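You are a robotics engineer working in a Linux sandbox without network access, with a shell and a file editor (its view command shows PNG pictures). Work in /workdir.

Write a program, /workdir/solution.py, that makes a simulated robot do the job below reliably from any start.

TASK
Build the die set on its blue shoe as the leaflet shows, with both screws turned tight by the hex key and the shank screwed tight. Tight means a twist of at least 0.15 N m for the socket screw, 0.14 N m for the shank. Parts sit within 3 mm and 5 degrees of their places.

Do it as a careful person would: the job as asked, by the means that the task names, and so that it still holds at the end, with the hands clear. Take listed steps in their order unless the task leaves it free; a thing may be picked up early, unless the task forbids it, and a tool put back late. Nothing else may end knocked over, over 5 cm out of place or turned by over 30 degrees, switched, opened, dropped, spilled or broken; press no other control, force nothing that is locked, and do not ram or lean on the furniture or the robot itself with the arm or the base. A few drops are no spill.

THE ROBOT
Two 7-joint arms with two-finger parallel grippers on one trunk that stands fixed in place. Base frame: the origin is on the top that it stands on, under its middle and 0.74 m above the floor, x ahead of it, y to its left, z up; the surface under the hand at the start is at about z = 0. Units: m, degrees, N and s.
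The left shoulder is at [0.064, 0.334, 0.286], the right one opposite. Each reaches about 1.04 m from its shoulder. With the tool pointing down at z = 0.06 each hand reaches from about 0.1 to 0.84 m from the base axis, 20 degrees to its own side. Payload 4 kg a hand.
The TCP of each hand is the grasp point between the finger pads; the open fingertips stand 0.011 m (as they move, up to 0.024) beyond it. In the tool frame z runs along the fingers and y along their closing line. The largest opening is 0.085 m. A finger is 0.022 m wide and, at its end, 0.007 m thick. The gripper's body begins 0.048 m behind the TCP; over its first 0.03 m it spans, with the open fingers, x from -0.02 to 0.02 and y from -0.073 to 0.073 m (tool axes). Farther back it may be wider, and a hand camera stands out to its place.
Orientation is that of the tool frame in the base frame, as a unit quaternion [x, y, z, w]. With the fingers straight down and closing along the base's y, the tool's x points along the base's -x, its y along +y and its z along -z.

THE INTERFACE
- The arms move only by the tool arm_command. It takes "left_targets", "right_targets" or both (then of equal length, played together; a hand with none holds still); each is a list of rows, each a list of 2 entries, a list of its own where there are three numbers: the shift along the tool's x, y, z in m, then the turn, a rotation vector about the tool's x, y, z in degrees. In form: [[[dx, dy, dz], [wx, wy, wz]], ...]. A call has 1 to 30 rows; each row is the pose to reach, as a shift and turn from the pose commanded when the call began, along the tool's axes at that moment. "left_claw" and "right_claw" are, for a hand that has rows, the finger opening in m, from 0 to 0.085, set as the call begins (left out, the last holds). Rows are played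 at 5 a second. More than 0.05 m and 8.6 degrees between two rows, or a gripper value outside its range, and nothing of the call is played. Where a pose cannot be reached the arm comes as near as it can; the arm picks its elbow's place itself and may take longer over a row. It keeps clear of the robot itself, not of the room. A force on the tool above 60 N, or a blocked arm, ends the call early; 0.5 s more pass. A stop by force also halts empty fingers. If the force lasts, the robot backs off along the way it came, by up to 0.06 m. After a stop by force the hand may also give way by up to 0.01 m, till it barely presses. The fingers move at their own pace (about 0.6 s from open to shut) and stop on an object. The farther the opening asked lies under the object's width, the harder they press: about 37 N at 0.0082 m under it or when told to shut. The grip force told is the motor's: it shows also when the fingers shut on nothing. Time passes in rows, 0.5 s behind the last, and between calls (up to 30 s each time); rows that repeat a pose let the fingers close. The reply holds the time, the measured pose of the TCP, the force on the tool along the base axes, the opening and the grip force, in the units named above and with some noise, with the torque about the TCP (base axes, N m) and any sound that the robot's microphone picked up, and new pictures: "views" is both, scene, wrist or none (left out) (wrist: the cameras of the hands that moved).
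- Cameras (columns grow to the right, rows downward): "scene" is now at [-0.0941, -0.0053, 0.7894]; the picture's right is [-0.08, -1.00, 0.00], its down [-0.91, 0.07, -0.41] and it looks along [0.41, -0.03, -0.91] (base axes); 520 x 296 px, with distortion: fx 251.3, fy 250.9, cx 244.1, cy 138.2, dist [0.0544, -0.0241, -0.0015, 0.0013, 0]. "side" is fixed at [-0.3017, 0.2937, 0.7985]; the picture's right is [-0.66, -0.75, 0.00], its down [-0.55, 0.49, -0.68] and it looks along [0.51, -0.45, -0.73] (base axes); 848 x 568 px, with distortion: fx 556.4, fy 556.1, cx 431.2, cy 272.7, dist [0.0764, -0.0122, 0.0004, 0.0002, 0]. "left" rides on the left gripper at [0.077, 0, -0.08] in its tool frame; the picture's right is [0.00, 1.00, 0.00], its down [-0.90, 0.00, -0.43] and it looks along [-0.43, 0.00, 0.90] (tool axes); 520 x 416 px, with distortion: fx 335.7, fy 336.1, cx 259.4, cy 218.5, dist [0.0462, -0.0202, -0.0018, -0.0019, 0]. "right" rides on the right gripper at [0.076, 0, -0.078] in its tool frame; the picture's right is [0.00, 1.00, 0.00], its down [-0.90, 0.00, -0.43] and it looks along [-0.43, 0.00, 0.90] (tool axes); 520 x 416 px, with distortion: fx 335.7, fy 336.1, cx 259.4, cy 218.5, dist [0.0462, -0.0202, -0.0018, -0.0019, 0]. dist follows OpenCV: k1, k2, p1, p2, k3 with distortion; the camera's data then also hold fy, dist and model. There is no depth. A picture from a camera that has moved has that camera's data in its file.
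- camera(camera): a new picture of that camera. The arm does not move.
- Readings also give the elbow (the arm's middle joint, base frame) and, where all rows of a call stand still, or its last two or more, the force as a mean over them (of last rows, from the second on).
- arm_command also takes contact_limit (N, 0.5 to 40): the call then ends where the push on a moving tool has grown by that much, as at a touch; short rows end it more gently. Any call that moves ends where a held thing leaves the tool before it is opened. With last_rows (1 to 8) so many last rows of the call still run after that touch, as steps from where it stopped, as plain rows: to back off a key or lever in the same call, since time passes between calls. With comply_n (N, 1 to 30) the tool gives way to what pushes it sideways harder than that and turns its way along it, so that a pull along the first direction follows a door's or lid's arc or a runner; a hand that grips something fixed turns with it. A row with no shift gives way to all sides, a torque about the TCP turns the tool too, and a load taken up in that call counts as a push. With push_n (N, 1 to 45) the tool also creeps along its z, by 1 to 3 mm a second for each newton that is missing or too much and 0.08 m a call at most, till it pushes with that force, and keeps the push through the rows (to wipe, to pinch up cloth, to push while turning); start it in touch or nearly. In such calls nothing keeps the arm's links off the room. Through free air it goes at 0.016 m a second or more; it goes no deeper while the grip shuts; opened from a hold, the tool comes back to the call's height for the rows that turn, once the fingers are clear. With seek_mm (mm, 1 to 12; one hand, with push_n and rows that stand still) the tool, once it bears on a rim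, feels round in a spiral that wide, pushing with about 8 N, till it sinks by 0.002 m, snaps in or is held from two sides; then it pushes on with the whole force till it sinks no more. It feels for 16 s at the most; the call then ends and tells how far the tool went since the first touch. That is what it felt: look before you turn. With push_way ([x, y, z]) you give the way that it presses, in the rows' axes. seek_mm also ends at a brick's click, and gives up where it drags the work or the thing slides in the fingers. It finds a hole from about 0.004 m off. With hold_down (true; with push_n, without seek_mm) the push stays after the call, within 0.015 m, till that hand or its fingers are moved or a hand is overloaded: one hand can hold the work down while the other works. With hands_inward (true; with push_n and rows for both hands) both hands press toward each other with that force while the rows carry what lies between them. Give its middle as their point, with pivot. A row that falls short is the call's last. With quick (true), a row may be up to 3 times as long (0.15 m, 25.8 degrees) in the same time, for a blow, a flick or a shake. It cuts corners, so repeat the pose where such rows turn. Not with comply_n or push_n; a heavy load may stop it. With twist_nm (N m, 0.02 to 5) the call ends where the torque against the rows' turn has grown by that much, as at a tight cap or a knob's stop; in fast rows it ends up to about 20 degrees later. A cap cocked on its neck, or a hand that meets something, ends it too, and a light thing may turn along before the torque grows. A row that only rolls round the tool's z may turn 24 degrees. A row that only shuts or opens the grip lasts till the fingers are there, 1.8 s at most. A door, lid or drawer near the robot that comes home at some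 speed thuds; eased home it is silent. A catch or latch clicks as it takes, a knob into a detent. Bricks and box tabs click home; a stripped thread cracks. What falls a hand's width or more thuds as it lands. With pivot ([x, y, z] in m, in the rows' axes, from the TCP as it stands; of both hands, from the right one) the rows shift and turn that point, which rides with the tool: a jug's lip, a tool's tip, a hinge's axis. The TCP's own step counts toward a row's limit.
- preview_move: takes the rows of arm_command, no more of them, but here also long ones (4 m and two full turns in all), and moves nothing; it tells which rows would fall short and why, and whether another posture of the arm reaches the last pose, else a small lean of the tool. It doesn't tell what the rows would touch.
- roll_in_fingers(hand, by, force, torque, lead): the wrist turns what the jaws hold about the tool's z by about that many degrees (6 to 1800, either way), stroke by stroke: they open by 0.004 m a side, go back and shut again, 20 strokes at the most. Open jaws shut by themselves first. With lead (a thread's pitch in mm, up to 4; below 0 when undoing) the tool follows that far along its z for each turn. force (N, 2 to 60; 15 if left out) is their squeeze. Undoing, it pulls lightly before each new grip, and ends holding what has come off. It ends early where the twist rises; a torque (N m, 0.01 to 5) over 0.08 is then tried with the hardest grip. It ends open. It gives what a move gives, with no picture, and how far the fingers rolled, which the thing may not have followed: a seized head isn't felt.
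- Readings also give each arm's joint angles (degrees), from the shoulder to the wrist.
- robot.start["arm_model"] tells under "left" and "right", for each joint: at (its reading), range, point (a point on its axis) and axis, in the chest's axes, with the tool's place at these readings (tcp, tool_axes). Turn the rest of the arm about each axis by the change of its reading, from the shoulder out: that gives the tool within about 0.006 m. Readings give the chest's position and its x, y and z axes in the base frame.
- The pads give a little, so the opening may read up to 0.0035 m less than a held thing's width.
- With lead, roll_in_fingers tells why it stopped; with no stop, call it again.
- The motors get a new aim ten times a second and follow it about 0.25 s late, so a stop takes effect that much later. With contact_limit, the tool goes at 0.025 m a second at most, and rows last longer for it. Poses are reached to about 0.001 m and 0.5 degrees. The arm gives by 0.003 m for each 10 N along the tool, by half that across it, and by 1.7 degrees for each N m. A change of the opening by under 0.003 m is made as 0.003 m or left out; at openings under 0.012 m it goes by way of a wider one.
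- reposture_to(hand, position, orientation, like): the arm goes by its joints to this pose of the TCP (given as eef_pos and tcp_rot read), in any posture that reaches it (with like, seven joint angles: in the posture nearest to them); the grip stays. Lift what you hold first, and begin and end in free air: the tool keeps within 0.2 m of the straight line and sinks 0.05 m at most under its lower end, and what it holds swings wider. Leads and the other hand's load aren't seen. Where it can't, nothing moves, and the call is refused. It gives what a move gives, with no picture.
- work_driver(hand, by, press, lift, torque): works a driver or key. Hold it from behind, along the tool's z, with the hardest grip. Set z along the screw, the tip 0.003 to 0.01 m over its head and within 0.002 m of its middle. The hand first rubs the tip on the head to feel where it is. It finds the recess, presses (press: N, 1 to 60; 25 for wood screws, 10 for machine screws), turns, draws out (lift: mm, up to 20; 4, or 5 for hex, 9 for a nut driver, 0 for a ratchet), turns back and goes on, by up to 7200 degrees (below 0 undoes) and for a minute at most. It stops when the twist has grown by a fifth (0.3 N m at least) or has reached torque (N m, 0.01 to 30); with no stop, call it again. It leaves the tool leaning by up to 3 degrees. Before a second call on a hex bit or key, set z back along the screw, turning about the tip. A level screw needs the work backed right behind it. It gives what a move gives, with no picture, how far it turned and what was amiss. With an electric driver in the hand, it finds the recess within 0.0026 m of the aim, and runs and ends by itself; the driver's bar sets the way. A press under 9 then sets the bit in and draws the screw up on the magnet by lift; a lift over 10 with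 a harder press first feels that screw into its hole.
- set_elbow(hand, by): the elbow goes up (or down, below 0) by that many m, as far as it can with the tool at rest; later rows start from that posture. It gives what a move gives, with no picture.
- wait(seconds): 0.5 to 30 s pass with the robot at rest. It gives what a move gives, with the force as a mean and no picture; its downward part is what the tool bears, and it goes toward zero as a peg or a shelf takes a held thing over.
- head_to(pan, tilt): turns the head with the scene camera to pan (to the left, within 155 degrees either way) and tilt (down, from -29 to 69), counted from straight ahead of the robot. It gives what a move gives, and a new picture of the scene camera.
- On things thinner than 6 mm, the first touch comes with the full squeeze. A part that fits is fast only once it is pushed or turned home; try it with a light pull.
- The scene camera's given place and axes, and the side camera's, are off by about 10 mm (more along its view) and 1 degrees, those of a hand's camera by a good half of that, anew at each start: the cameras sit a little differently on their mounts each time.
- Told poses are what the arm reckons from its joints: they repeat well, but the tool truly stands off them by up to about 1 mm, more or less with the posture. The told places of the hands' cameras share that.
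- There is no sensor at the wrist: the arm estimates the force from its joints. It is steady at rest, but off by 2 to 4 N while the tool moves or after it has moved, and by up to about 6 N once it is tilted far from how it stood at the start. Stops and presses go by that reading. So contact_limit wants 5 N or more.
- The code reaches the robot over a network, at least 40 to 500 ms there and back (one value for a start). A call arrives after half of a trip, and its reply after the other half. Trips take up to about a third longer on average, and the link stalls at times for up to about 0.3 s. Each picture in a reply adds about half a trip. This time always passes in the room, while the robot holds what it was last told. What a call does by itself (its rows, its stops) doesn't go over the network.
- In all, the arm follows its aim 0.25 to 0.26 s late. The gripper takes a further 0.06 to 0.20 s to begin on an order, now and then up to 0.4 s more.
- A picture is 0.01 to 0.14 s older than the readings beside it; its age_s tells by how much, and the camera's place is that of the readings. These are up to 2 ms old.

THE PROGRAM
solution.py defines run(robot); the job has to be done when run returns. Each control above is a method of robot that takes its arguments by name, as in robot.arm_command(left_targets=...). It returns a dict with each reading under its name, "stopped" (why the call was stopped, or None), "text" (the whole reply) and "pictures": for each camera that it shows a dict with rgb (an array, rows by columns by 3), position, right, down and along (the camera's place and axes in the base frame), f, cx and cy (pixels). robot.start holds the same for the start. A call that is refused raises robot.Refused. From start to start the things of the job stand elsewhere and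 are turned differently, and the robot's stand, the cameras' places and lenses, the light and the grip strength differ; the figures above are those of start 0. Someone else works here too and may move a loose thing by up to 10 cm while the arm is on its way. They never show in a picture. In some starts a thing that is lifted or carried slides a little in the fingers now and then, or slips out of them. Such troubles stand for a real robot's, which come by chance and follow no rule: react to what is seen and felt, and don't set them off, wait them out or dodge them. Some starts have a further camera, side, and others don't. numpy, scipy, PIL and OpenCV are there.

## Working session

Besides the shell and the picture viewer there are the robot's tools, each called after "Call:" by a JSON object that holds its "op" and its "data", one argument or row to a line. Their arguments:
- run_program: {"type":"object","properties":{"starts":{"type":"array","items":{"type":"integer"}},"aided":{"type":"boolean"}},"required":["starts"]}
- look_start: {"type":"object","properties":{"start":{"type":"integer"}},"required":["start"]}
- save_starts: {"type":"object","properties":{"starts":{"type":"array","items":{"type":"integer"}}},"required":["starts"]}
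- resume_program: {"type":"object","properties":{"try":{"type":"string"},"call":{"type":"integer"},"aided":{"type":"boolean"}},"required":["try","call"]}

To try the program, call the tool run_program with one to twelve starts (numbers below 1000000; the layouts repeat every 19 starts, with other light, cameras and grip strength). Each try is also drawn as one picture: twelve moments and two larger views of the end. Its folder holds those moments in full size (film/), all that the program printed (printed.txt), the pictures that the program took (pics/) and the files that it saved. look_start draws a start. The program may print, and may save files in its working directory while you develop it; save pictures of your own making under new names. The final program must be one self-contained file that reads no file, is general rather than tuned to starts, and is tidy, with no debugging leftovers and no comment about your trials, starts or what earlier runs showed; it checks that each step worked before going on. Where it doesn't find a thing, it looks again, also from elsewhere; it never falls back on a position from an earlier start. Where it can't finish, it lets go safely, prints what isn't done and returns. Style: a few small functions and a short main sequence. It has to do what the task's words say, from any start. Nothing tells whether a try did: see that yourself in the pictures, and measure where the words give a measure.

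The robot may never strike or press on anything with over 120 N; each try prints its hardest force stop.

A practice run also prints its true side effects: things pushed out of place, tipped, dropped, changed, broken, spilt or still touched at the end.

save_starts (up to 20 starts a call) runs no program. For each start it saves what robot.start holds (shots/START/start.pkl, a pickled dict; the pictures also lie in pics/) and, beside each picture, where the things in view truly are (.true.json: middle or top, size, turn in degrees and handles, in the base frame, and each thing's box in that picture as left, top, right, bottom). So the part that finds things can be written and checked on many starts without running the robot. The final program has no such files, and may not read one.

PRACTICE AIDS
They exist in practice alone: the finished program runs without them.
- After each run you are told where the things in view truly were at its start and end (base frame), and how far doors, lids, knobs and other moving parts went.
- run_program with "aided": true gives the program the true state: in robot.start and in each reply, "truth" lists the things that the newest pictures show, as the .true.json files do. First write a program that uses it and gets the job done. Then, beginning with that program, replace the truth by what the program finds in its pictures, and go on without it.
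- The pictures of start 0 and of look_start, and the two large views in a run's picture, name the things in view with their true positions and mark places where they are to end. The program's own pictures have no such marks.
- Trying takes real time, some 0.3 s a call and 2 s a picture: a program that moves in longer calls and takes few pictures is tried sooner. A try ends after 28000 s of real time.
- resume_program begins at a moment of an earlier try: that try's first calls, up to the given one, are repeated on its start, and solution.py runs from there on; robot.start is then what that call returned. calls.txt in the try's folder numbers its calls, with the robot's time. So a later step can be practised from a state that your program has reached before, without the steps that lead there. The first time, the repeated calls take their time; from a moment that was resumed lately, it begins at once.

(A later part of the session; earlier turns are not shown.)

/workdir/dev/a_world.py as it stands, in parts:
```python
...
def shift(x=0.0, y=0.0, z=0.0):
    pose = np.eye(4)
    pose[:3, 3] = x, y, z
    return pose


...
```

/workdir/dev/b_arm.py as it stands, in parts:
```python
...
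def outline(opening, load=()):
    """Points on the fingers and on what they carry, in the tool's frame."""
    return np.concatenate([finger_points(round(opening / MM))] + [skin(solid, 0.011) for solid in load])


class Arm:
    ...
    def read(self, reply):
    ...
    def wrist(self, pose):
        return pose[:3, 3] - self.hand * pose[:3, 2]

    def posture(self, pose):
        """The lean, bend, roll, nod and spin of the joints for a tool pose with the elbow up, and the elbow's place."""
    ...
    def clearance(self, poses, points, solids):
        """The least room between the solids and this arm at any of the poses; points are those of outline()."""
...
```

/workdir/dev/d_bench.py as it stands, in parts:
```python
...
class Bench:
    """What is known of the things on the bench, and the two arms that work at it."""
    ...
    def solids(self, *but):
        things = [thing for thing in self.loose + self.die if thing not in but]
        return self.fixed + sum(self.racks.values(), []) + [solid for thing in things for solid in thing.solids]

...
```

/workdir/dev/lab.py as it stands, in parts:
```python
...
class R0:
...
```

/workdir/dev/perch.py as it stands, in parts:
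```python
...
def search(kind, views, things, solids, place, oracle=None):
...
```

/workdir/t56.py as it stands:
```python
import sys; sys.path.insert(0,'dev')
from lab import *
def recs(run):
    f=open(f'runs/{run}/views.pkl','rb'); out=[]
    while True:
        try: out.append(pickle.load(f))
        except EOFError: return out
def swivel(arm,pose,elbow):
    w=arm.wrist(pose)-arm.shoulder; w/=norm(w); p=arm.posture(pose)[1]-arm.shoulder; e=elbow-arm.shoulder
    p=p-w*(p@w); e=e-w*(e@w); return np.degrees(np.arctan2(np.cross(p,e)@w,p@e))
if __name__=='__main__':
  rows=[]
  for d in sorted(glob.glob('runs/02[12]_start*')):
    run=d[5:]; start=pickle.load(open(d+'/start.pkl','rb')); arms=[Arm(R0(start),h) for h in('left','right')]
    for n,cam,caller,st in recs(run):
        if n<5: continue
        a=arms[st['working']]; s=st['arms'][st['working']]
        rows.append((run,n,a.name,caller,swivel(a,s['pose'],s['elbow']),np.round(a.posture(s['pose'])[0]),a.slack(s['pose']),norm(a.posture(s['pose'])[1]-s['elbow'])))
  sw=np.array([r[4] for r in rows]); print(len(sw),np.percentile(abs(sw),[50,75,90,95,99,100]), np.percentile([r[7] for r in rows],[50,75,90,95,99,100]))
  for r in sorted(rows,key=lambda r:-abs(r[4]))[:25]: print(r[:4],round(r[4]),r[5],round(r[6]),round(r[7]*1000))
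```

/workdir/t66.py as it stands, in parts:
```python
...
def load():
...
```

```bash
cd /workdir; sed -n 124,152p runs/024_start25/log.txt | cut -c1-260; echo ...; sed -n 186,200p runs/024_start25/log.txt | cut -c1-260; echo ...; sed -n 244,253p runs/024_start25/log.txt | cut -c1-260; echo; sed -n 66,83p runs/024_start25/log.txt | cut -c1-230
```

```text
[690 1056s]  choose hex key 0.5s left w 16 bother 0.0 pitch 5 spin 50 -> pitch -0 spin -9
[694 1083s]   shows take hex key edge [33.9 33.8] moved [1.4 5. ] 0.9 err [-1.  -2.5 -1.1] tilt 8 yaw -0.3
[696 1087s]   arm_comm l contact=9 z=169.4 F=[0.2 1.5 0.9] w=26.8  
[697 1088s]   arm_comm l left_cl=0.0 z=169.4 F=[1.3 1.9 0.7] w=16.4  
[704 1101s]   idle at right [ -7.9 501.  184.9  51.1  40.1 128. ] slack 16
[708 1105s]   shows line_up shoe edge [30.2 30.1] moved [ 0.6 -0. ] -0.3 err [ 0.1 -0.6 -0. ] tilt 0 yaw -0.3
[709 1105s]   grip err [ 0.9 -1.8 -0.7] tilt 2 yaw 0.5 fits [27.5 26.6] CORRECTED foot [ 1.2 -2.3 -0.5] [1.2 0.7 0. ] -> err [ 0.  -0.9 -0.2] tilt 2 yaw 0.5 tip [  0.6  -2.3 111.3] lean 1.3
[715 1116s]   shows line_up shoe edge [30. 30.] moved [0.1 0. ] 0.1 err [ 0.1 -0.7 -0. ] tilt 0 yaw -0.2
[716 1116s]   grip err [ 0.2 -1.1 -0.7] tilt 1 yaw 0.1 fits [27.7 27.7] CORRECTED foot [-0.2 -0.8  0.2] [ 0.4 -0.1 -0. ] -> err [-0.2 -1.1 -0.9] tilt 1 yaw 0.1 tip [  0.4  -3.1 111.5] lean 1.6
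[722 1127s]   shows line_up shoe edge [27.  26.8] moved [-0.6  0.5] 0.1 err [ 0.5 -0.1 -0. ] tilt 0 yaw -0.1
[723 1127s]   grip err [ 0.2 -0.3  0.2] tilt 1 yaw 0.1 fits [32.1 32. ] CORRECTED foot [ 1.  -0.7 -0.2] [0.4 0.2 0. ] -> err [0.1 0.5 0.4] tilt 1 yaw 0.1 tip [  1.4  -3.8 111.2] lean 2.1
[729 1140s]   shows line_up shoe edge [22.7 22.5] moved [0.3 0.2] 0.2 err [ 0.8 -0.4 -0. ] tilt 0 yaw 0.1
[730 1140s]   grip err [ 1.1 -0.7  0.6] tilt 0 yaw -0.1 fits [30.  30.4] CORRECTED foot [-0.9 -0.8  0. ] [ 0.4 -0.3 -0. ] -> err [ 0.5 -0.3  0.5] tilt 0 yaw -0.1 tip [  0.5  -4.6 111.3] lean 2.4
[733 1151s]   idle at right [-69.8 380.4 319.6  -0.3  -0.1  -0. ] slack 12
[738 1158s]   arm_comm l contact=8 z=134.5 F=[1.5 0.2 2.5] w=16.4 load [270.5  84.2  23.8] tilt 6.0 stopped in row 6 (left hand): the force on the tool changed by as much as was asked; the commanded pose now lies on the row's line, as far along as the tool got
[739 1160s]   arm_comm l contact=12 z=134.4 F=[ 1.3  3.4 13. ] w=16.4 load [270.9  84.4  23.7] tilt 6.1 
[745 1172s]   idle at right [ -8.1 501.4 185.   51.4  40.2 128. ] slack 16
[749 1176s]   shows line_up shoe edge [22.5 22.1] moved [ 0.2 -0.2] -0.0 err [ 0.5 -0.6 -0. ] tilt 0 yaw 0.1
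[750 1176s]   grip err [-0.3 -0.7 -0.4] tilt 0 yaw -0.3 fits [30.5 30.6] CORRECTED foot [ 0.4 -0.8 -0. ] [0.4 0.2 0. ] -> err [-0.1 -0.3 -0.4] tilt 0 yaw -0.3 tip [  0.9  -5.3 111.2] lean 2.9
[752 1186s]   idle at right [-70.1 382.  321.    0.1   0.2   0.3] slack 12
[757 1194s]   arm_comm l contact=8 z=134.4 F=[-0.1  1.5  2.1] w=16.4 load [271.8  85.   23.7] tilt 6.0 stopped in row 6 (left hand): the force on the tool changed by as much as was asked; the commanded pose now lies on the row's line, as far along as the tool 
[758 1195s]   arm_comm l contact=12 z=134.4 F=[-1.5  4.9 12.1] w=16.4 load [271.6  84.9  23.7] tilt 6.0 
[764 1208s]   idle at right [ -8.1 500.9 183.9  51.1  40.  128.1] slack 16
[768 1212s]   shows line_up shoe edge [22.8 22.8] moved [0.  0.1] 0.1 err [ 0.6 -0.6 -0. ] tilt 0 yaw 0.2
[769 1212s]   grip err [ 0.8 -0.7  0.3] tilt 0 yaw 0.1 fits [29.6 30. ] CORRECTED foot [-0.4 -2.  -0.1] [ 1.1 -0.1 -0. ] -> err [0.7 0.3 0.4] tilt 0 yaw 0.1 tip [  0.5  -7.3 111.1] lean 3.9
[775 1223s]   shows line_up shoe edge [22.6 22.1] moved [-0.6 -0.2] 0.0 err [ 0.4 -0.  -0. ] tilt 0 yaw 0.2
[776 1223s]   grip err [ 0.4 -0.2 -0.2] tilt 0 yaw 0.4 fits [30.2 30.2]  tip [  0.5  -7.3 111.1] lean 3.9
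[778 1233s]   idle at right [-69.9 381.6 319.6  -0.1   0.2  -0. ] slack 12
[783 1240s]   arm_comm l contact=8 z=134.8 F=[-0.4  2.2  1.8] w=16.4 load [272.2  84.6  24.1] tilt 6.2 stopped in row 6 (left hand): the force on the tool changed by as much as was asked; the commanded pose now lies on the row's line, as far along as the tool 
...
[902 1453s]   arm_comm l contact=8 z=139.7 F=[-0.6  0.4  1.5] w=16.0 load [272.1  85.   24.7] tilt 6.0 stopped in row 6 (left hand): the force on the tool changed by as much as was asked; the commanded pose now lies on the row's line, as far along as the tool 
[903 1455s]   arm_comm l contact=12 z=139.7 F=[-0.9  0.9  1.2] w=16.0 load [272.   85.   24.7] tilt 6.0 stopped in row 4 (left hand): the force on the tool changed by as much as was asked; the commanded pose now lies on the row's line, as far along as the tool
[909 1468s]   idle at right [ -8.  501.4 184.4  51.2  40.2 128.1] slack 16
[913 1472s]   shows line_up shoe edge [21.9 21.9] moved [-0.1  0.2] -0.1 err [ 0.5 -0.6 -0. ] tilt 0 yaw -0.1
[914 1472s]   grip err [ 0.3 -0.2 -0.2] tilt 1 yaw -0.3 fits [29.2 29.5] CORRECTED foot [-0.3 -0.5 -0.1] [ 0.3 -0.1 -0. ] -> err [ 0.2  0.1 -0.2] tilt 1 yaw -0.3 tip [  0.1 -30.1 111.6] lean 15.7
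[916 1482s]   idle at right [-70.1 380.2 319.3   0.    0.    0.2] slack 12
[921 1489s]   arm_comm l contact=8 z=138.4 F=[-1.7  1.4  9.5] w=16.0 load [270.3  85.3  23.3] tilt 5.7 
[922 1490s]   arm_comm l contact=12 z=138.1 F=[-2.2  4.6 19.1] w=16.0 load [271.6  86.5  23. ] tilt 5.7 
[924 1493s] TROUBLE the hex key does not go into its stand
[925 1494s]   arm_comm l left_cl=0.0 z=161.2 F=[0.6 0.  1.4] w=16.0  
[931 1508s]   idle at right [ -8.1 500.5 185.5  51.3  40.1 128.1] slack 16
[935 1512s]   shows line_up shoe edge [22.6 22.5] moved [-0.2 -0.2] 0.1 err [ 0.3 -0.4 -0. ] tilt 0 yaw 0.0
[936 1512s]   grip err [ 0.5  0.3 -0.3] tilt 0 yaw 0.3 fits [29.  29.2] CORRECTED foot [-0.4  0.8  0. ] [-0.4 -0.2 -0.1] -> err [ 0.3 -0.  -0.1] tilt 0 yaw 0.3 tip [ -0.3 -29.3 111.6] lean 15.3
[938 1521s]   idle at right [-69.8 380.9 320.9  -0.3   0.1  -0.3] slack 12
[945 1530s]   arm_comm l contact=8 z=138.8 F=[-0.5  3.   2.9] w=16.0 load [270.8  85.1  24. ] tilt 6.1 stopped in row 6 (left hand): the force on the tool changed by as much as was asked; the commanded pose now lies on the row's line, as far along as the tool 
...
[1097 1804s]   arm_comm l contact=8 z=140.7 F=[-1.2  1.8  0.8] w=16.0 load [271.8  85.2  24.7] tilt 6.1 stopped in row 6 (left hand): the force on the tool changed by as much as was asked; the commanded pose now lies on the row's line, as far along as the tool
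[1098 1806s]   arm_comm l contact=12 z=140.6 F=[-1.2  2.2  1. ] w=16.0 load [271.8  85.3  24.6] tilt 6.1 stopped in row 4 (left hand): the force on the tool changed by as much as was asked; the commanded pose now lies on the row's line, as far along as the too
[1103 1818s]   idle at right [ -8.1 500.1 185.5  51.4  40.1 128.1] slack 16
[1107 1822s]   shows line_up shoe edge [22.2 22.3] moved [ 0.6 -0.6] 0.0 err [-0.1 -0.8 -0. ] tilt 0 yaw 0.0
[1108 1822s]   grip err [ 0.3 -0.1 -0.3] tilt 1 yaw -0.4 fits [26.6 26.8] CORRECTED foot [-0.2  0.4  0.5] [-0.3 -0.1 -0. ] -> err [ 0.1 -0.3 -0.7] tilt 1 yaw -0.4 tip [  2.3 -30.9 112.8] lean 16.0
[1111 1832s]   idle at right [-70.  381.1 320.2  -0.1   0.2  -0. ] slack 12
[1116 1839s]   arm_comm l contact=8 z=150.1 F=[-2.6 -0.3  0.7] w=16.0 load [268.9  85.4  33.7] tilt 5.9 stopped in row 5 (left hand): the force on the tool changed by as much as was asked; the commanded pose now lies on the row's line, as far along as the tool
[1117 1841s]   arm_comm l  z=162.7 F=[-0.6 -0.9  0.9] w=0.0 load [269.1  85.5  46.3] tilt 5.9 stopped in row 3 (left hand): the held thing left the tool; the commanded pose is now the measured one
[1117 1841s] TROUBLE the hex key slipped out of the fingers
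[1118 1842s]   arm_comm l left_cl=0.0 z=162.4 F=[-0.6 -0.8  0.9] w=0.0  

[362 524s]  choose screw 0.4s left w 13 bother 0.0 pitch -30 spin -16 -> pitch 56 spin -105
[367 548s]   shows take screw edge [28.1 28.7] moved [-0.8 -0.1] 0.0 err [-0.3 -1.5  0.6] tilt 86
[369 551s]   arm_comm l contact=9 z=28.3 F=[ 0.3  0.2 -0.4] w=22.0  
[370 552s]   arm_comm l left_cl=0.0 z=28.0 F=[ 0.1  0.6 -0.5] w=13.2  
[375 562s]   shows line_up shoe edge [26.1 26. ] moved [ 0.6 -0.4] 1.2 err [-0.3 -0.9 -0. ] tilt 0 yaw 1.0
[377 565s]   arm_comm l contact=8 z=101.6 F=[0.2 1.6 3.6] w=13.2 load [21.2 14.5 49.4] tilt 0.2 stopped in row 4 (left hand): the force on the tool changed by as much as was asked; the commanded pose now lies on the row's line, as
[379 566s]   shows line_up shoe edge [26.5 26.3] moved [-0.1  0.3] -0.3 err [ 0.  -0.9 -0. ] tilt 0 yaw 0.6
[381 570s]   arm_comm l contact=8 z=101.6 F=[0.  2.1 1.9] w=13.2 load [21.2 14.1 49.5] tilt 0.4 stopped in row 4 (left hand): the force on the tool changed by as much as was asked; the commanded pose now lies on the row's line, as
[382 588s]   arm_comm l push_n=12 seek_mm=3 z=99.2 F=[3.  0.5 9.2] w=12.0 load [22.2 13.  47.1] tilt 0.5 the left tool went since the first touch: [-0.0008, -0.0012, -0.0022]
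[387 591s]   shows line_up shoe edge [24.4 24.5] moved [0. 0.] -0.3 err [ 0.  -0.9 -0. ] tilt 0 yaw 0.3
[389 595s]   arm_comm l contact=8 z=99.3 F=[0.5 2.3 1.4] w=12.0 load [20.4 14.7 47. ] tilt 0.2 stopped in row 4 (left hand): the force on the tool changed by as much as was asked; the commanded pose now lies on the row's line, as 
[390 612s]   arm_comm l push_n=12 seek_mm=3 z=97.6 F=[-1.8  3.7  8.8] w=11.6 load [22.2 13.  45.5] tilt 0.4 the left tool went since the first touch: [0.0001, -0.0022, -0.0014]
[391 614s]   arm_comm l contact=12 z=97.6 F=[-0.4  1.2  2. ] w=12.0 load [23.4 12.8 45.5] tilt 0.5 stopped in row 4 (left hand): the force on the tool changed by as much as was asked; the commanded pose now lies on the row's line,
[396 618s]   shows line_up shoe edge [23.9 23.8] moved [-0.2  0. ] 0.0 err [ 0.  -0.7 -0. ] tilt 0 yaw 0.3
[398 622s]   arm_comm l contact=8 z=97.6 F=[0.7 2.8 2.5] w=12.0 load [21.9 13.7 45.5] tilt 0.2 stopped in row 5 (left hand): the force on the tool changed by as much as was asked; the commanded pose now lies on the row's line, as 
[399 623s]   arm_comm l contact=12 z=97.5 F=[-0.7  2.9  3.4] w=12.0 load [21.7 13.8 45.4] tilt 0.3 stopped in row 3 (left hand): the force on the tool changed by as much as was asked; the commanded pose now lies on the row's line,
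[400 624s] TROUBLE the screw does not go in
[401 625s]   arm_comm l left_cl=0.0 z=112.0 F=[0.6 1.7 2.3] w=12.0  
```

```bash
cd /workdir; grep -h -B0 "CORRECTED" runs/01[7-9]_*/log.txt runs/02[0-4]_*/log.txt | grep -v -E "tip \[[^]]* 1[01][0-9]\.[0-9]*\]" | cut -c1-220 | head -80; echo; grep -h "  grip err" runs/02[0-4]_*/log.txt | grep -v "tip \[" | wc -l
```

```text
[107 150s]   grip err [-0.2  0.3  5.6] tilt 1 yaw 0.0 CORRECTED [-0.1  0.   5.8] [-0.  -0.4  0. ] -> err [-0.2  0.2 -0.2] tilt 1 yaw 0.0
--
[399 526s]   grip err [ -1.   -9.4 -10.1] tilt 11 yaw 0.5 CORRECTED [ -0.2  -0.1 -12.6] [ 1.4 12.  -0.1] -> err [-0.5 -4.1  2.9] tilt 11 yaw 0.4
--
[487 737s]   grip err [-0.8 -2.1  2.1] tilt 3 yaw -0.8 CORRECTED [-1.3  0.3 -7. ] [ -1.5 -11.3  -0.1] -> err [-1.  -4.8  9.2] tilt 3 yaw -0.8
--
[505 782s]   grip err [ 1.9 -7.7  6.3] tilt 10 yaw 1.2 CORRECTED [-0.   0.  -0.9] [ 2.4  0.4 -0. ] -> err [ 1.6 -7.6  7.2] tilt 10 yaw 1.2
--
[652 1130s]   grip err [ 1.3 -5.1 10.4] tilt 5 yaw 0.2 CORRECTED [-0.  -0.1  3.4] [-2.  -3.  -0.1] -> err [ 1.  -4.7  6.9] tilt 5 yaw 0.2
--
[155 234s]   grip err [-0.5 -0.9  6.2] tilt 1 yaw 0.2 CORRECTED [-0.  -0.   6.2] [-0.   0.6  0. ] -> err [-0.5 -0.9  0. ] tilt 1 yaw 0.2
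--
[417 720s]   grip err [ 0.5  1.5 -5.6] tilt 2 yaw -0.1 CORRECTED [  0.3  -0.  -11.1] [ 1.8 -3.7  0. ] -> err [1.8 0.4 5.6] tilt 2 yaw -0.1
--
[572 1106s]   grip err [-0.4 -1.4  1.1] tilt 4 yaw 0.2 CORRECTED [ 0.1  0.1 -3.1] [-0.3  0.7  0. ] -> err [-0.4 -1.2  4.2] tilt 4 yaw 0.2
--
[762 1412s]   grip err [ 0.5 -4.4 -2.7] tilt 6 yaw 0.3 CORRECTED [ 0.1 -0.1 -6.9] [ 1.4 -2.9  0. ] -> err [ 1.7 -5.3  4.2] tilt 6 yaw 0.3
--
[836 1615s]   grip err [ 6.3 -3.4  1.9] tilt 9 yaw 0.0 CORRECTED [ 0.1  0.1 -3.4] [-0.1  1.3  0. ] -> err [ 5.9 -3.4  5.3] tilt 9 yaw 0.0
--
[868 1706s]   grip err [ 4.4 -1.3 -0. ] tilt 6 yaw 0.4 CORRECTED [ 0.3  0.2 -7.8] [-0.2 -2.6 -0.1] -> err [ 5.1 -1.4  7.8] tilt 6 yaw 0.4
--
[147 212s]   grip err [-0.4 -0.2  2.6] tilt 0 yaw 0.2 CORRECTED [0.  0.  2.4] [-0.   0.4 -0. ] -> err [-0.4 -0.2  0.2] tilt 0 yaw 0.2
--
[539 806s]   grip err [ 2.6 -1.1 -5.3] tilt 3 yaw -0.2 CORRECTED [ 0.   0.1 -9.3] [ 0.7 -2.6 -0. ] -> err [ 2.  -2.1  4. ] tilt 3 yaw -0.2
--
[565 872s]   grip err [ 0.8 -2.  -0.3] tilt 3 yaw -0.2 CORRECTED [ 0.3  0.1 -5.5] [ 0.2 -1.  -0. ] -> err [ 0.7 -2.3  5.2] tilt 3 yaw -0.2
--
[723 1222s]   grip err [-0.6  0.2  4.8] tilt 4 yaw 0.0 CORRECTED [-0.  -0.   0.2] [-0.2  2.4  0. ] -> err [-0.7 -0.3  4.5] tilt 4 yaw 0.0
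--
[840 1366s]   grip err [0.6 1.8 3.5] tilt 0 yaw 0.0 CORRECTED [ 0.   0.  -1.8] [-0.2 -3.8 -0.1] -> err [0.5 2.7 5.4] tilt 0 yaw 0.0
--
[102 154s]   grip err [-0.4  0.6  5.3] tilt 0 yaw 0.2 CORRECTED [0. 0. 5.] [ 0.   0.6 -0. ] -> err [-0.4  0.7  0.3] tilt 0 yaw 0.2
--
[399 665s]   grip err [-0.   0.3 -2.3] tilt 0 yaw -0.4 CORRECTED [ 0.1  0.  -7.1] [ 0.2 -3.1 -0. ] -> err [1.4 0.3 4.8] tilt 0 yaw -0.4
--
[408 687s]   grip err [ 1.   0.4 -2.6] tilt 3 yaw -0.3 CORRECTED [ 0.5 -0.  -8.8] [-0.  -0.4  0. ] -> err [1.1 0.4 6.3] tilt 3 yaw -0.3
--
[574 1056s]   grip err [1.3 0.1 2.4] tilt 3 yaw 0.0 CORRECTED [ 0.1  0.  -2. ] [0.4 0.  0. ] -> err [1.2 0.1 4.4] tilt 3 yaw 0.0
--
[589 1074s]   grip err [2.2 0.5 3.2] tilt 3 yaw 0.1 CORRECTED [ 0.1  0.  -1. ] [ 0.2 -0.   0. ] -> err [2.2 0.5 4.1] tilt 3 yaw 0.1
--
[611 1122s]   grip err [ 1.6 -1.   3.1] tilt 4 yaw 0.1 CORRECTED [ 0.1  0.  -2. ] [0.2 0.  0. ] -> err [ 1.6 -1.   5.1] tilt 4 yaw 0.1
--
[268 480s]   grip err [ 0.6 -0.5 -1.7] tilt 1 yaw -0.4 CORRECTED [ 0.1  0.  -7.1] [ 0.  -4.6 -0. ] -> err [ 0.  -2.5  5.6] tilt 1 yaw -0.4
--
[395 806s]   grip err [-2.5  1.8 -1.3] tilt 4 yaw -0.5 CORRECTED [ 0.2 -0.  -3.1] [-0.4  0.7 -0. ] -> err [-2.4  2.   1.8] tilt 4 yaw -0.5
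--
[641 1316s]   grip err [  2.9  -4.4 -16.5] tilt 7 yaw -0.4 CORRECTED [-0.1 -0.  -4. ] [-6.2 -9.   0.1] -> err [  5.8  -8.8 -12.1] tilt 7 yaw -1.0
--
[210 350s]   grip err [ 0.4  0.9 -7.1] tilt 1 CORRECTED [-1.4  0.   0.9] [-0.  -5.1  0. ] -> err [ 1.6  2.3 -9.5] tilt 1
--
[319 614s]   grip err [ 0.4 -0.6 -3.4] tilt 0 yaw 0.2 CORRECTED [ 0.1  0.1 -7.1] [ 0.4 -2.6 -0. ] -> err [-0.1 -1.7  3.8] tilt 0 yaw 0.2
--
[542 1235s]   grip err [-0.2  0.7 -1.1] tilt 2 yaw -0.3 CORRECTED [ 0.3  0.1 -7. ] [ 0.  -1.4 -0. ] -> err [-0.5  0.1  6. ] tilt 2 yaw -0.3
--
[204 351s]   grip err [-2.  -2.8  3.6] tilt 74 CORRECTED [0.1 0.1 0.7] [ 0.  12.7 -2.2] -> err [-0.7 -0.7 -1.2] tilt 74
--
[415 883s]   grip err [ 0.3  1.9 -1.5] tilt 3 yaw -0.2 CORRECTED [ 0.  0. -5.] [ 0.6 -2.6  0. ] -> err [1.4 1.5 3.5] tilt 3 yaw -0.1
--
--
--
--
--
--
[424 670s]   grip err [ 0.2 -0.3 -0. ] tilt 1 yaw -0.2 fits [33.2 33.5] CORRECTED foot [ 0.5 -0.4 -0.1] [0.2 0.1 0. ] -> err [-0.2 -0.4  0.1] tilt 1 yaw -0.2 tip [ -0.1  -0.3 112. ] lean 0.3
--
--
--
--
--
--
--
--
--
--
--
--
--
--

371
```

```bash
cd /workdir; cat > t80.py <<'EOF'
import glob,re
for f in sorted(glob.glob('runs/02[0-4]_*/log.txt')):
    kind=w=None
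    for l in open(f):
        m=re.search(r' choose (.*?) [\d.]+s (left|right) w (\d+)',l)
        if m: kind,w=m.group(1),int(m.group(3))
        if '  grip ' in l and not (kind=='hex key' and w==16):
            m=re.search(r'fits \[ *([\d.-]+) +([\d.-]+) *\]',l)
            if m and (float(m.group(1))-float(m.group(2))>1.0 or kind=='hex key'): print(f[5:16],kind,w,l.strip()[:190])
EOF
python3 t80.py
```

```text
021_start31 screw 8 [299 504s]   grip err [0.  1.2 0.2] tilt 86 fits [33.1 31. ]
021_start31 screw 13 [320 543s]   grip err [-0.7  0.4 -0.8] tilt 1 fits [26.2 24.6]
021_start31 shank 35 [1030 1826s]   grip err [-6.   0.4  0.8] tilt 106 fits [10.1  7.8]
021_start34 shank 52 [1566 2342s]   grip err [ 0.9  0.4 -0.9] tilt 89 fits [9.2 5.8]
021_start44 die block 60 [173 259s]   grip err [-0.   0.4  5.9] tilt 1 yaw 0.2 fits [36.3 12.1] CORRECTED foot [-1.4 -0.   5.8] [-0.   1.5  0. ] -> err [-0.1  0.4 -0.1] tilt 1 yaw 0.2
021_start44 screw 8 [326 481s]   grip err [-0.7  0.6 -1. ] tilt 86 fits [38.9 37.6]
021_start44 screw 13 [361 535s]   grip err [ 0.5 -0.5  3.1] tilt 1 fits [29.1 23.9]
021_start45 screw 8 [171 304s]   grip err [-0.7  0.3  0. ] tilt 86 fits [33.5 30.9]
021_start45 screw 13 [186 331s]   grip err [-0.8  0.8 -0.2] tilt 1 fits [23.6 19.2]
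021_start47 bush 20 [148 202s]   grip err [ 0.5  0.2 -0.4] tilt 1 fits [38.2 35. ]
021_start47 screw 13 [193 260s]   grip err [-0.7  0.4  0. ] tilt 0 fits [31.4 28.6]
021_start47 shank 20 [889 1464s]   grip err [ 0.2 -0.  -0.1] tilt 0 fits [29.7 27.5]
021_start47 shank 20 [897 1474s]   grip err [-0.4  0.1  2.8] tilt 0 fits [29.5 11.9] CORRECTED foot [1.4 0.  3.1] [ 0.   1.9 -0. ] -> err [-0.2 -0.4 -0.3] tilt 0
021_start48 screw 13 [178 272s]   grip err [-0.5  0.5  0. ] tilt 1 fits [20.4 18.3]
021_start58 screw 46 [162 339s]   grip err [-0.3 -1.3  0.2] tilt 86 fits [12.3  7.6]
021_start59 screw 13 [276 389s]   grip err [0.4 0.  0.1] tilt 0 fits [34.9 33.1]
022_start34 die block 60 [109 164s]   grip err [-0.9 -0.5  5.4] tilt 1 yaw -0.2 fits [30.3  7.3] CORRECTED foot [ 0. -0.  6.] [-0.   0.2  0. ] -> err [-0.9 -0.5 -0.6] tilt 1 yaw -0.2
022_start34 screw 13 [317 467s]   grip err [-0.4 -0.4 -0.4] tilt 1 fits [25.4 23.6]
022_start44 die block 48 [100 162s]   grip err [-0.3  0.5  5.8] tilt 0 yaw -0.2 fits [37.  15.2] CORRECTED foot [-1.2 -0.   5.3] [-0.   0.7  0. ] -> err [-0.3  0.5  0.4] tilt 0 yaw -0.2
022_start44 screw 8 [171 270s]   grip err [-1.8  0.9 -0.3] tilt 86 fits [39.3 36.1]
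022_start44 screw 13 [189 299s]   grip err [ 0.5 -0.8  1.2] tilt 1 fits [29.8 27.8]
022_start44 screw 8 [281 437s]   grip err [-1.3  1.2  0.1] tilt 86 fits [36.7 35.6]
022_start44 screw 13 [297 461s]   grip err [ 0.  -0.6  2.5] tilt 2 fits [30.4 29.3]
022_start44 hex key 6 [1113 2026s]   grip err [ 0.2  1.2 -4.5] tilt 1 yaw 0.0 fits [28.  28.1]  tip [-41.5   0.   64.3] lean 46.7
022_start46 screw 13 [189 324s]   grip err [0.3 1.7 0.6] tilt 2 fits [27.8 21.1] CORRECTED foot [ 0.5  0.  -5.5] [ 0.  -5.9 -0. ] -> err [1.2 3.3 4. ] tilt 2
022_start46 screw 13 [193 330s]   grip err [2.  2.8 4.2] tilt 4 fits [30.3 17.9] CORRECTED foot [ 2.4 -0.   3.2] [ 0.   5.4 -0. ] -> err [1.1 1.2 4.7] tilt 4
022_start48 stripper plate 48 [150 227s]   grip err [0.2 1.5 2.5] tilt 0 yaw 0.0 fits [45.4 40.1]
022_start48 stripper plate 48 [158 235s]   grip err [-0.6  1.4  2.7] tilt 0 yaw 0.0 fits [44.9 42.2]
022_start48 stripper plate 48 [164 242s]   grip err [-0.8  1.2  1.8] tilt 0 yaw 0.0 fits [45.4 43.4]
022_start48 stripper plate 48 [170 249s]   grip err [-0.3  1.6  2. ] tilt 0 yaw 0.0 fits [45.2 44. ]
022_start49 screw 13 [172 246s]   grip err [-0.3 -0.5 -0.1] tilt 2 fits [34.9 32.3]
022_start54 screw 46 [242 366s]   grip err [-1.7  0.7  0.7] tilt 85 fits [28.7 27.2]
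022_start54 screw 8 [286 464s]   grip err [-1.6 -1.3  0.6] tilt 86 fits [26.2 20. ] CORRECTED foot [ 1.6 -0.  -4.6] [ 0.   5.8 -0. ] -> err [-1.6 -1.3  3.2] tilt 86
022_start54 shank 20 [761 1353s]   grip err [-1.2  0.1  0.2] tilt 1 fits [26.1 24.8]
022_start56 screw 13 [180 314s]   grip err [-0.5  0.4 -0.2] tilt 86 fits [42.6 41.2]
022_start56 screw 13 [197 344s]   grip err [-0.4  0.3  1.1] tilt 0 fits [30.6 28. ]
022_start56 screw 8 [296 509s]   grip err [-0.   0.1 -0.5] tilt 86 fits [26.  24.8]
022_start56 screw 13 [317 551s]   grip err [-0.7  0.3 -0.4] tilt 1 fits [33.5 27.5] CORRECTED foot [-3.1 -0.  -2. ] [ 0.  -4.6 -0. ] -> err [ 0.4 -0.7 -1.9] tilt 1
022_start57 screw 13 [178 270s]   grip err [ 0.1 -0.6 -1.2] tilt 0 fits [29.9 20.7] CORRECTED foot [-2.3  0.  -1.4] [-0.  -3.5  0. ] -> err [ 1.  -1.3 -1.9] tilt 0
022_start57 screw 13 [201 324s]   grip err [ 1.1 -1.9 -0.8] tilt 88 fits [14.7 11.9]
022_start57 screw 13 [224 363s]   grip err [-0.4  0.3  0.3] tilt 1 fits [24.2 15.5] CORRECTED foot [-5.  -0.1 10.6] [-0.   5.5  0. ] -> err [  0.6  -1.4 -10.8] tilt 1
022_start57 screw 13 [234 378s]   grip err [  1.2  -2.4 -10.8] tilt 12 fits [22.1 18.7]
022_start57 screw 13 [239 385s]   grip err [  2.5  -4.4 -11.6] tilt 17 fits [25.4 15.1] CORRECTED foot [ 8.8 -0.   2. ] [ 0.  10.9 -0. ] -> err [ 4.3 -7.6 -7.8] tilt 17
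022_start58 screw 46 [158 334s]   grip err [-0.7 -0.8 -0.3] tilt 86 fits [12.3  5.9] CORRECTED foot [-0.2 -0.   9. ] [-0.  -1.4 -0. ] -> err [-0.8 -0.6 -9.3] tilt 86
022_start58 screw 13 [233 469s]   grip err [-0.3  0.4  0.1] tilt 1 fits [25.7 23.6]
022_start58 screw 8 [252 535s]   grip err [-1.4 -0.1 -0.4] tilt 83 fits [24.7 22. ]
022_start60 shank 20 [710 1446s]   grip err [0.4 0.7 0.3] tilt 106 fits [30.4 26.7]
022_start61 screw 13 [174 246s]   grip err [-0.2 -1.   1.4] tilt 1 fits [26.9 20.3] CORRECTED foot [-2.3  0.  -2.1] [-0.  -4.3  0. ] -> err [ 0.6 -2.2  1.2] tilt 1
022_start61 screw 13 [178 250s]   grip err [ 1.1 -1.8  0.1] tilt 4 fits [20.3 18.6]
022_start61 punch 16 [722 1207s]   grip err [-0.8 -0.3  2. ] tilt 0 fits [32.1 30.8]
022_start61 shank 20 [834 1364s]   grip err [ 0.2 -0.4  0.8] tilt 105 fits [24.9 19.3]
022_start61 shank 20 [870 1425s]   grip err [ 0.5 -0.6  0. ] tilt 0 fits [23.5 22. ]
022_start62 screw 13 [194 329s]   grip err [-2.1 -2.1  0.8] tilt 83 fits [9.6 6.2]
022_start62 screw 13 [210 354s]   grip err [ 0.2  0.2 -0.3] tilt 1 fits [22.5 21.2]
023_start3/ shank 20 [224 368s]   grip err [-1.  -0.3  0.3] tilt 0 fits [23.1 19.2] CORRECTED foot [-1.  0. -2.] [-0.  -2.9  0. ] -> err [-1.7 -0.7 -0.2] tilt 0
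024_start14 bush 20 [301 540s]   grip err [-0.5  0.5 -0.5] tilt 89 fits [24.6 21.5] CORRECTED foot [-0.5 -0.   2.1] [ 0.  -6.8 -0. ] -> err [-0.4  0.5 -1.7] tilt 89
024_start17 stripper plate 60 [316 521s]   grip err [-0.8 -0.3 -0.5] tilt 0 yaw -0.2 fits [39.3 37.4]
024_start17 hex key 7 [480 825s]   grip err [-0.1  0.6  1. ] tilt 87 yaw -0.2 fits [16.8 18.3]  tip [19.2 -0.  22.1] lean 89.9
024_start17 hex key 6 [498 858s]   grip err [ 0.  -0.2 -0.3] tilt 1 yaw -0.1 fits [27.6 27.8]  tip [-40.9  -0.   64. ] lean 46.7
024_start17 spring 30 [643 1117s]   grip err [0.6 1.6 7.8] tilt 1 fits [25.4 17.3] CORRECTED foot [-1.4 -0.   2.9] [ 0.  -0.9 -0. ] -> err [0.5 1.4 4.7] tilt 1
024_start17 shank 52 [982 1679s]   grip err [-0.5  1.7  1.3] tilt 104 fits [21.9 16.8] CORRECTED foot [-5.6 -0.   3.9] [-0.   7.2  0. ] -> err [-0.2  1.7 -5.5] tilt 104
024_start17 shank 20 [1198 2048s]   grip err [ 0.3 -0.1 -0.4] tilt 0 fits [35.2 32.9] CORRECTED foot [-2.4 -0.  -1.7] [ 0.  -3.4 -0. ] -> err [ 0.8 -0.9 -2. ] tilt 0
024_start18 bush 20 [287 423s]   grip err [-0.9  0.5  0.5] tilt 18 fits [28.7 19.9] CORRECTED foot [3.1 0.  1.3] [ 0.  15.3 -0.1] -> err [ 0.1  1.1 -0.2] tilt 18
024_start22 hex key 7 [666 941s]   grip err [-0.8 -1.   0.6] tilt 87 yaw 0.0 fits [38.6 37.8]  tip [-62.   -0.    4.2] lean 105.1
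024_start22 hex key 6 [691 985s]   grip err [ 1.2 -0.5  0.6] tilt 0 yaw 0.4 fits [34.2 31.6] CORRECTED foot [-3.8  0.  11.7] [ 0.  -9.1  0. ] -> err [ 0.4 -0.4 -7.2] tilt 0 yaw 0.4 tip [28.1  0.  81.2] lean 27.7
024_start22 hex key 6 [696 991s]   grip err [ 0.7 -0.4 -6.8] tilt 9 yaw -0.4 fits [30.4 31.6]  tip [28.1  0.  81.2] lean 27.7
024_start22 hex key 6 [701 997s]   grip err [ 0.9 -0.3 -7.1] tilt 10 yaw -0.4 fits [29.3 31.5]  tip [28.1  0.  81.2] lean 27.7
024_start22 hex key 6 [708 1004s]   grip err [ 0.7 -0.1 -6.8] tilt 10 yaw -0.4 fits [26.8 31.4]  tip [28.1  0.  81.2] lean 27.7
024_start22 hex key 6 [715 1011s]   grip err [ 0.8 -0.3 -7. ] tilt 10 yaw -0.1 fits [31.  31.4]  tip [28.1  0.  81.2] lean 27.7
024_start22 hex key 6 [722 1019s]   grip err [ 0.9  0.  -6.9] tilt 10 yaw -0.1 fits [28.6 31.1]  tip [28.1  0.  81.2] lean 27.7
024_start22 hex key 6 [729 1026s]   grip err [ 0.6  0.1 -6.8] tilt 11 yaw -0.4 fits [28.8 31.2]  tip [28.1  0.  81.2] lean 27.7
024_start22 hex key 6 [736 1033s]   grip err [ 0.3  0.  -7.3] tilt 11 yaw 0.1 fits [29.4 32.1]  tip [28.1  0.  81.2] lean 27.7
024_start22 hex key 6 [745 1042s]   grip err [ 1.1 -0.3 -7.6] tilt 11 yaw -0.4 fits [26.9 31.1]  tip [28.1  0.  81.2] lean 27.7
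024_start22 hex key 6 [756 1054s]   grip err [ 0.6  0.3 -7.4] tilt 12 yaw -0.0 fits [29.9 31.8]  tip [28.1  0.  81.2] lean 27.7
024_start22 hex key 6 [761 1061s]   grip err [ 0.4  0.3 -6.9] tilt 12 yaw -0.5 fits [30.4 32. ]  tip [28.1  0.  81.2] lean 27.7
024_start22 hex key 6 [766 1066s]   grip err [ 0.9 -0.2 -7.3] tilt 12 yaw -0.5 fits [29.9 31.6]  tip [28.1  0.  81.2] lean 27.7
024_start22 hex key 6 [773 1074s]   grip err [ 1.  -0.  -7.8] tilt 12 yaw -0.5 fits [29.8 31.5]  tip [28.1  0.  81.2] lean 27.7
024_start22 hex key 6 [782 1083s]   grip err [ 1.1  0.1 -7.6] tilt 12 yaw -0.5 fits [30.6 29.8]  tip [28.1  0.  81.2] lean 27.7
024_start22 hex key 6 [789 1090s]   grip err [ 1.  -0.3 -7.4] tilt 12 yaw -0.5 fits [30.  28.5]  tip [28.1  0.  81.2] lean 27.7
024_start22 hex key 6 [796 1097s]   grip err [ 0.8 -0.3 -7.4] tilt 12 yaw -0.4 fits [28.7 28.4]  tip [28.1  0.  81.2] lean 27.7
024_start22 hex key 6 [803 1105s]   grip err [ 1.1  0.  -7.2] tilt 13 yaw 0.0 fits [29.  28.6]  tip [28.1  0.  81.2] lean 27.7
024_start22 hex key 6 [810 1112s]   grip err [ 0.9 -0.4 -8. ] tilt 13 yaw 0.0 fits [30.5 28.3] CORRECTED foot [-1.8  0.  -5. ] [0.  0.7 0. ] -> err [ 0.9 -0.4 -2.7] tilt 13 yaw 0.0 tip [26.2  0.1 76.2] lean 28.4
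024_start22 hex key 6 [821 1124s]   grip err [ 0.7 -0.5 -2.6] tilt 13 yaw -0.5 fits [30.7 31.5]  tip [26.2  0.1 76.2] lean 28.4
024_start22 hex key 6 [826 1129s]   grip err [ 0.7 -0.1 -2.3] tilt 13 yaw -0.0 fits [32.3 32.3]  tip [26.2  0.1 76.2] lean 28.4
024_start22 hex key 6 [831 1135s]   grip err [ 0.5 -0.2 -2.7] tilt 14 yaw -0.7 fits [30.9 29.7]  tip [26.2  0.1 76.2] lean 28.4
024_start22 hex key 6 [838 1142s]   grip err [ 1.1 -0.1 -3.1] tilt 14 yaw 0.5 fits [30.3 31.3]  tip [26.2  0.1 76.2] lean 28.4
024_start22 hex key 6 [845 1149s]   grip err [ 0.6 -0.5 -2.9] tilt 15 yaw -0.4 fits [31.1 32. ]  tip [26.2  0.1 76.2] lean 28.4
024_start22 hex key 6 [852 1156s]   grip err [ 1.  -0.1 -2.7] tilt 16 yaw -0.4 fits [30.8 31.7]  tip [26.2  0.1 76.2] lean 28.4
024_start22 hex key 6 [859 1163s]   grip err [ 0.7 -0.2 -2.5] tilt 16 yaw 0.0 fits [31.7 31.9]  tip [26.2  0.1 76.2] lean 28.4
024_start22 hex key 6 [866 1170s]   grip err [ 0.8  0.1 -3.3] tilt 18 yaw -0.4 fits [31.6 30.1]  tip [26.2  0.1 76.2] lean 28.4
024_start22 hex key 6 [875 1178s]   grip err [ 0.1 -0.5 -3.5] tilt 18 yaw -0.4 fits [31.3 31.8]  tip [26.2  0.1 76.2] lean 28.4
024_start22 hex key 6 [884 1188s]   grip err [ 0.2  0.5 -3.4] tilt 20 yaw -0.4 fits [31.5 32. ]  tip [26.2  0.1 76.2] lean 28.4
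024_start22 hex key 6 [891 1195s]   grip err [ 0.  -0.5 -3.6] tilt 21 yaw -0.4 fits [31.7 33.5]  tip [26.2  0.1 76.2] lean 28.4
```

```bash
cd /workdir; cat > t81.py <<'EOF'
exec(open('dev/lab.py').read())
exec(open('t56.py').read().split('def recs')[1].split('\ndef ')[0].join(['def recs','']).split('\nfor ')[0].split('\nif ')[0]) if 0 else None
f=open('runs/024_start20/views.pkl','rb'); R=[]
while True:
    try: R.append(pickle.load(f))
    except EOFError: break
n,cam,caller,st=R[-1]; print(n,cam,caller)
b=Bench(R0(pickle.load(open('runs/024_start20/start.pkl','rb')))); restore(b,st)
L,Rr=b.arms
p=shift(0.4292,0.0539,0.0662); p[:3,:3]=Rotation.from_quat([-0.619, 0.743, 0.163, 0.196]).as_matrix()
other=Rr.solids(Rr.pose,Rr.posture(Rr.pose)[1])
for dz in (-0.038,-0.02,0,0.007,0.02,0.04):
    q=shift(z=dz)@p
    print(dz,[round(1000*L.clearance([q],outline(0.0128),[s]),1) for s in other])
print(L.pose[:3,3], L.clearance([L.pose],outline(0.022),other), L.wrist(p), Rr.pose, Rr.opening)
EOF
python3 t81.py; grep -h "other arm" runs/02[0-4]_*/log.txt | cut -c1-200 | wc -l;  grep -c "other arm" runs/02[2-4]_*/log.txt | grep -v ":0"
```

```text
305 left take
-0.038 [np.float64(52.4), np.float64(52.4), np.float64(52.4), np.float64(45.7), np.float64(44.9), np.float64(52.4), np.float64(52.4), np.float64(52.4), np.float64(52.4), np.float64(52.4), np.float64(52.4), np.float64(52.4), np.float64(52.4), np.float64(52.4), np.float64(52.4), np.float64(52.4), np.float64(52.4), np.float64(-3.5), np.float64(-6.5), np.float64(12.1), np.float64(4.1), np.float64(4.1), np.float64(38.1)]
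-0.02 [np.float64(70.4), np.float64(70.4), np.float64(70.4), np.float64(35.2), np.float64(33.5), np.float64(70.4), np.float64(70.4), np.float64(70.4), np.float64(59.6), np.float64(70.4), np.float64(70.4), np.float64(70.4), np.float64(70.4), np.float64(70.4), np.float64(70.4), np.float64(70.4), np.float64(70.4), np.float64(-5.0), np.float64(-10.0), np.float64(0.2), np.float64(-7.7), np.float64(-7.7), np.float64(27.1)]
0 [np.float64(90.4), np.float64(90.4), np.float64(90.4), np.float64(21.2), np.float64(23.7), np.float64(62.8), np.float64(65.8), np.float64(71.9), np.float64(48.8), np.float64(68.2), np.float64(87.5), np.float64(87.1), np.float64(90.4), np.float64(66.3), np.float64(88.7), np.float64(90.4), np.float64(90.1), np.float64(-4.8), np.float64(-9.8), np.float64(-9.3), np.float64(-21.4), np.float64(-21.4), np.float64(17.3)]
0.007 [np.float64(97.4), np.float64(97.4), np.float64(97.4), np.float64(16.9), np.float64(21.1), np.float64(59.1), np.float64(61.7), np.float64(67.4), np.float64(43.4), np.float64(64.2), np.float64(82.7), np.float64(87.2), np.float64(94.0), np.float64(63.1), np.float64(88.1), np.float64(97.4), np.float64(87.2), np.float64(-4.8), np.float64(-9.8), np.float64(-11.2), np.float64(-25.0), np.float64(-25.0), np.float64(13.4)]
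0.02 [np.float64(110.4), np.float64(110.4), np.float64(110.4), np.float64(10.1), np.float64(17.8), np.float64(53.1), np.float64(54.6), np.float64(59.6), np.float64(34.0), np.float64(56.7), np.float64(74.4), np.float64(87.4), np.float64(94.2), np.float64(58.1), np.float64(87.6), np.float64(105.0), np.float64(82.5), np.float64(-4.3), np.float64(-9.2), np.float64(-12.6), np.float64(-29.0), np.float64(-29.0), np.float64(3.1)]
0.04 [np.float64(130.4), np.float64(130.4), np.float64(130.4), np.float64(3.5), np.float64(16.6), np.float64(46.2), np.float64(46.0), np.float64(49.5), np.float64(21.5), np.float64(40.3), np.float64(62.8), np.float64(89.8), np.float64(96.5), np.float64(52.8), np.float64(89.1), np.float64(102.6), np.float64(77.3), np.float64(1.6), np.float64(-2.9), np.float64(-8.9), np.float64(-27.0), np.float64(-28.0), np.float64(-10.5)]
[0.42  0.056 0.073] 0.009747717579717222 [ 0.402 -0.096  0.335] [[ 0.939  0.345 -0.001  0.417]
 [ 0.345 -0.939  0.008 -0.201]
 [ 0.001 -0.008 -1.     0.321]
 [ 0.     0.     0.     1.   ]] 0.0851
2
```

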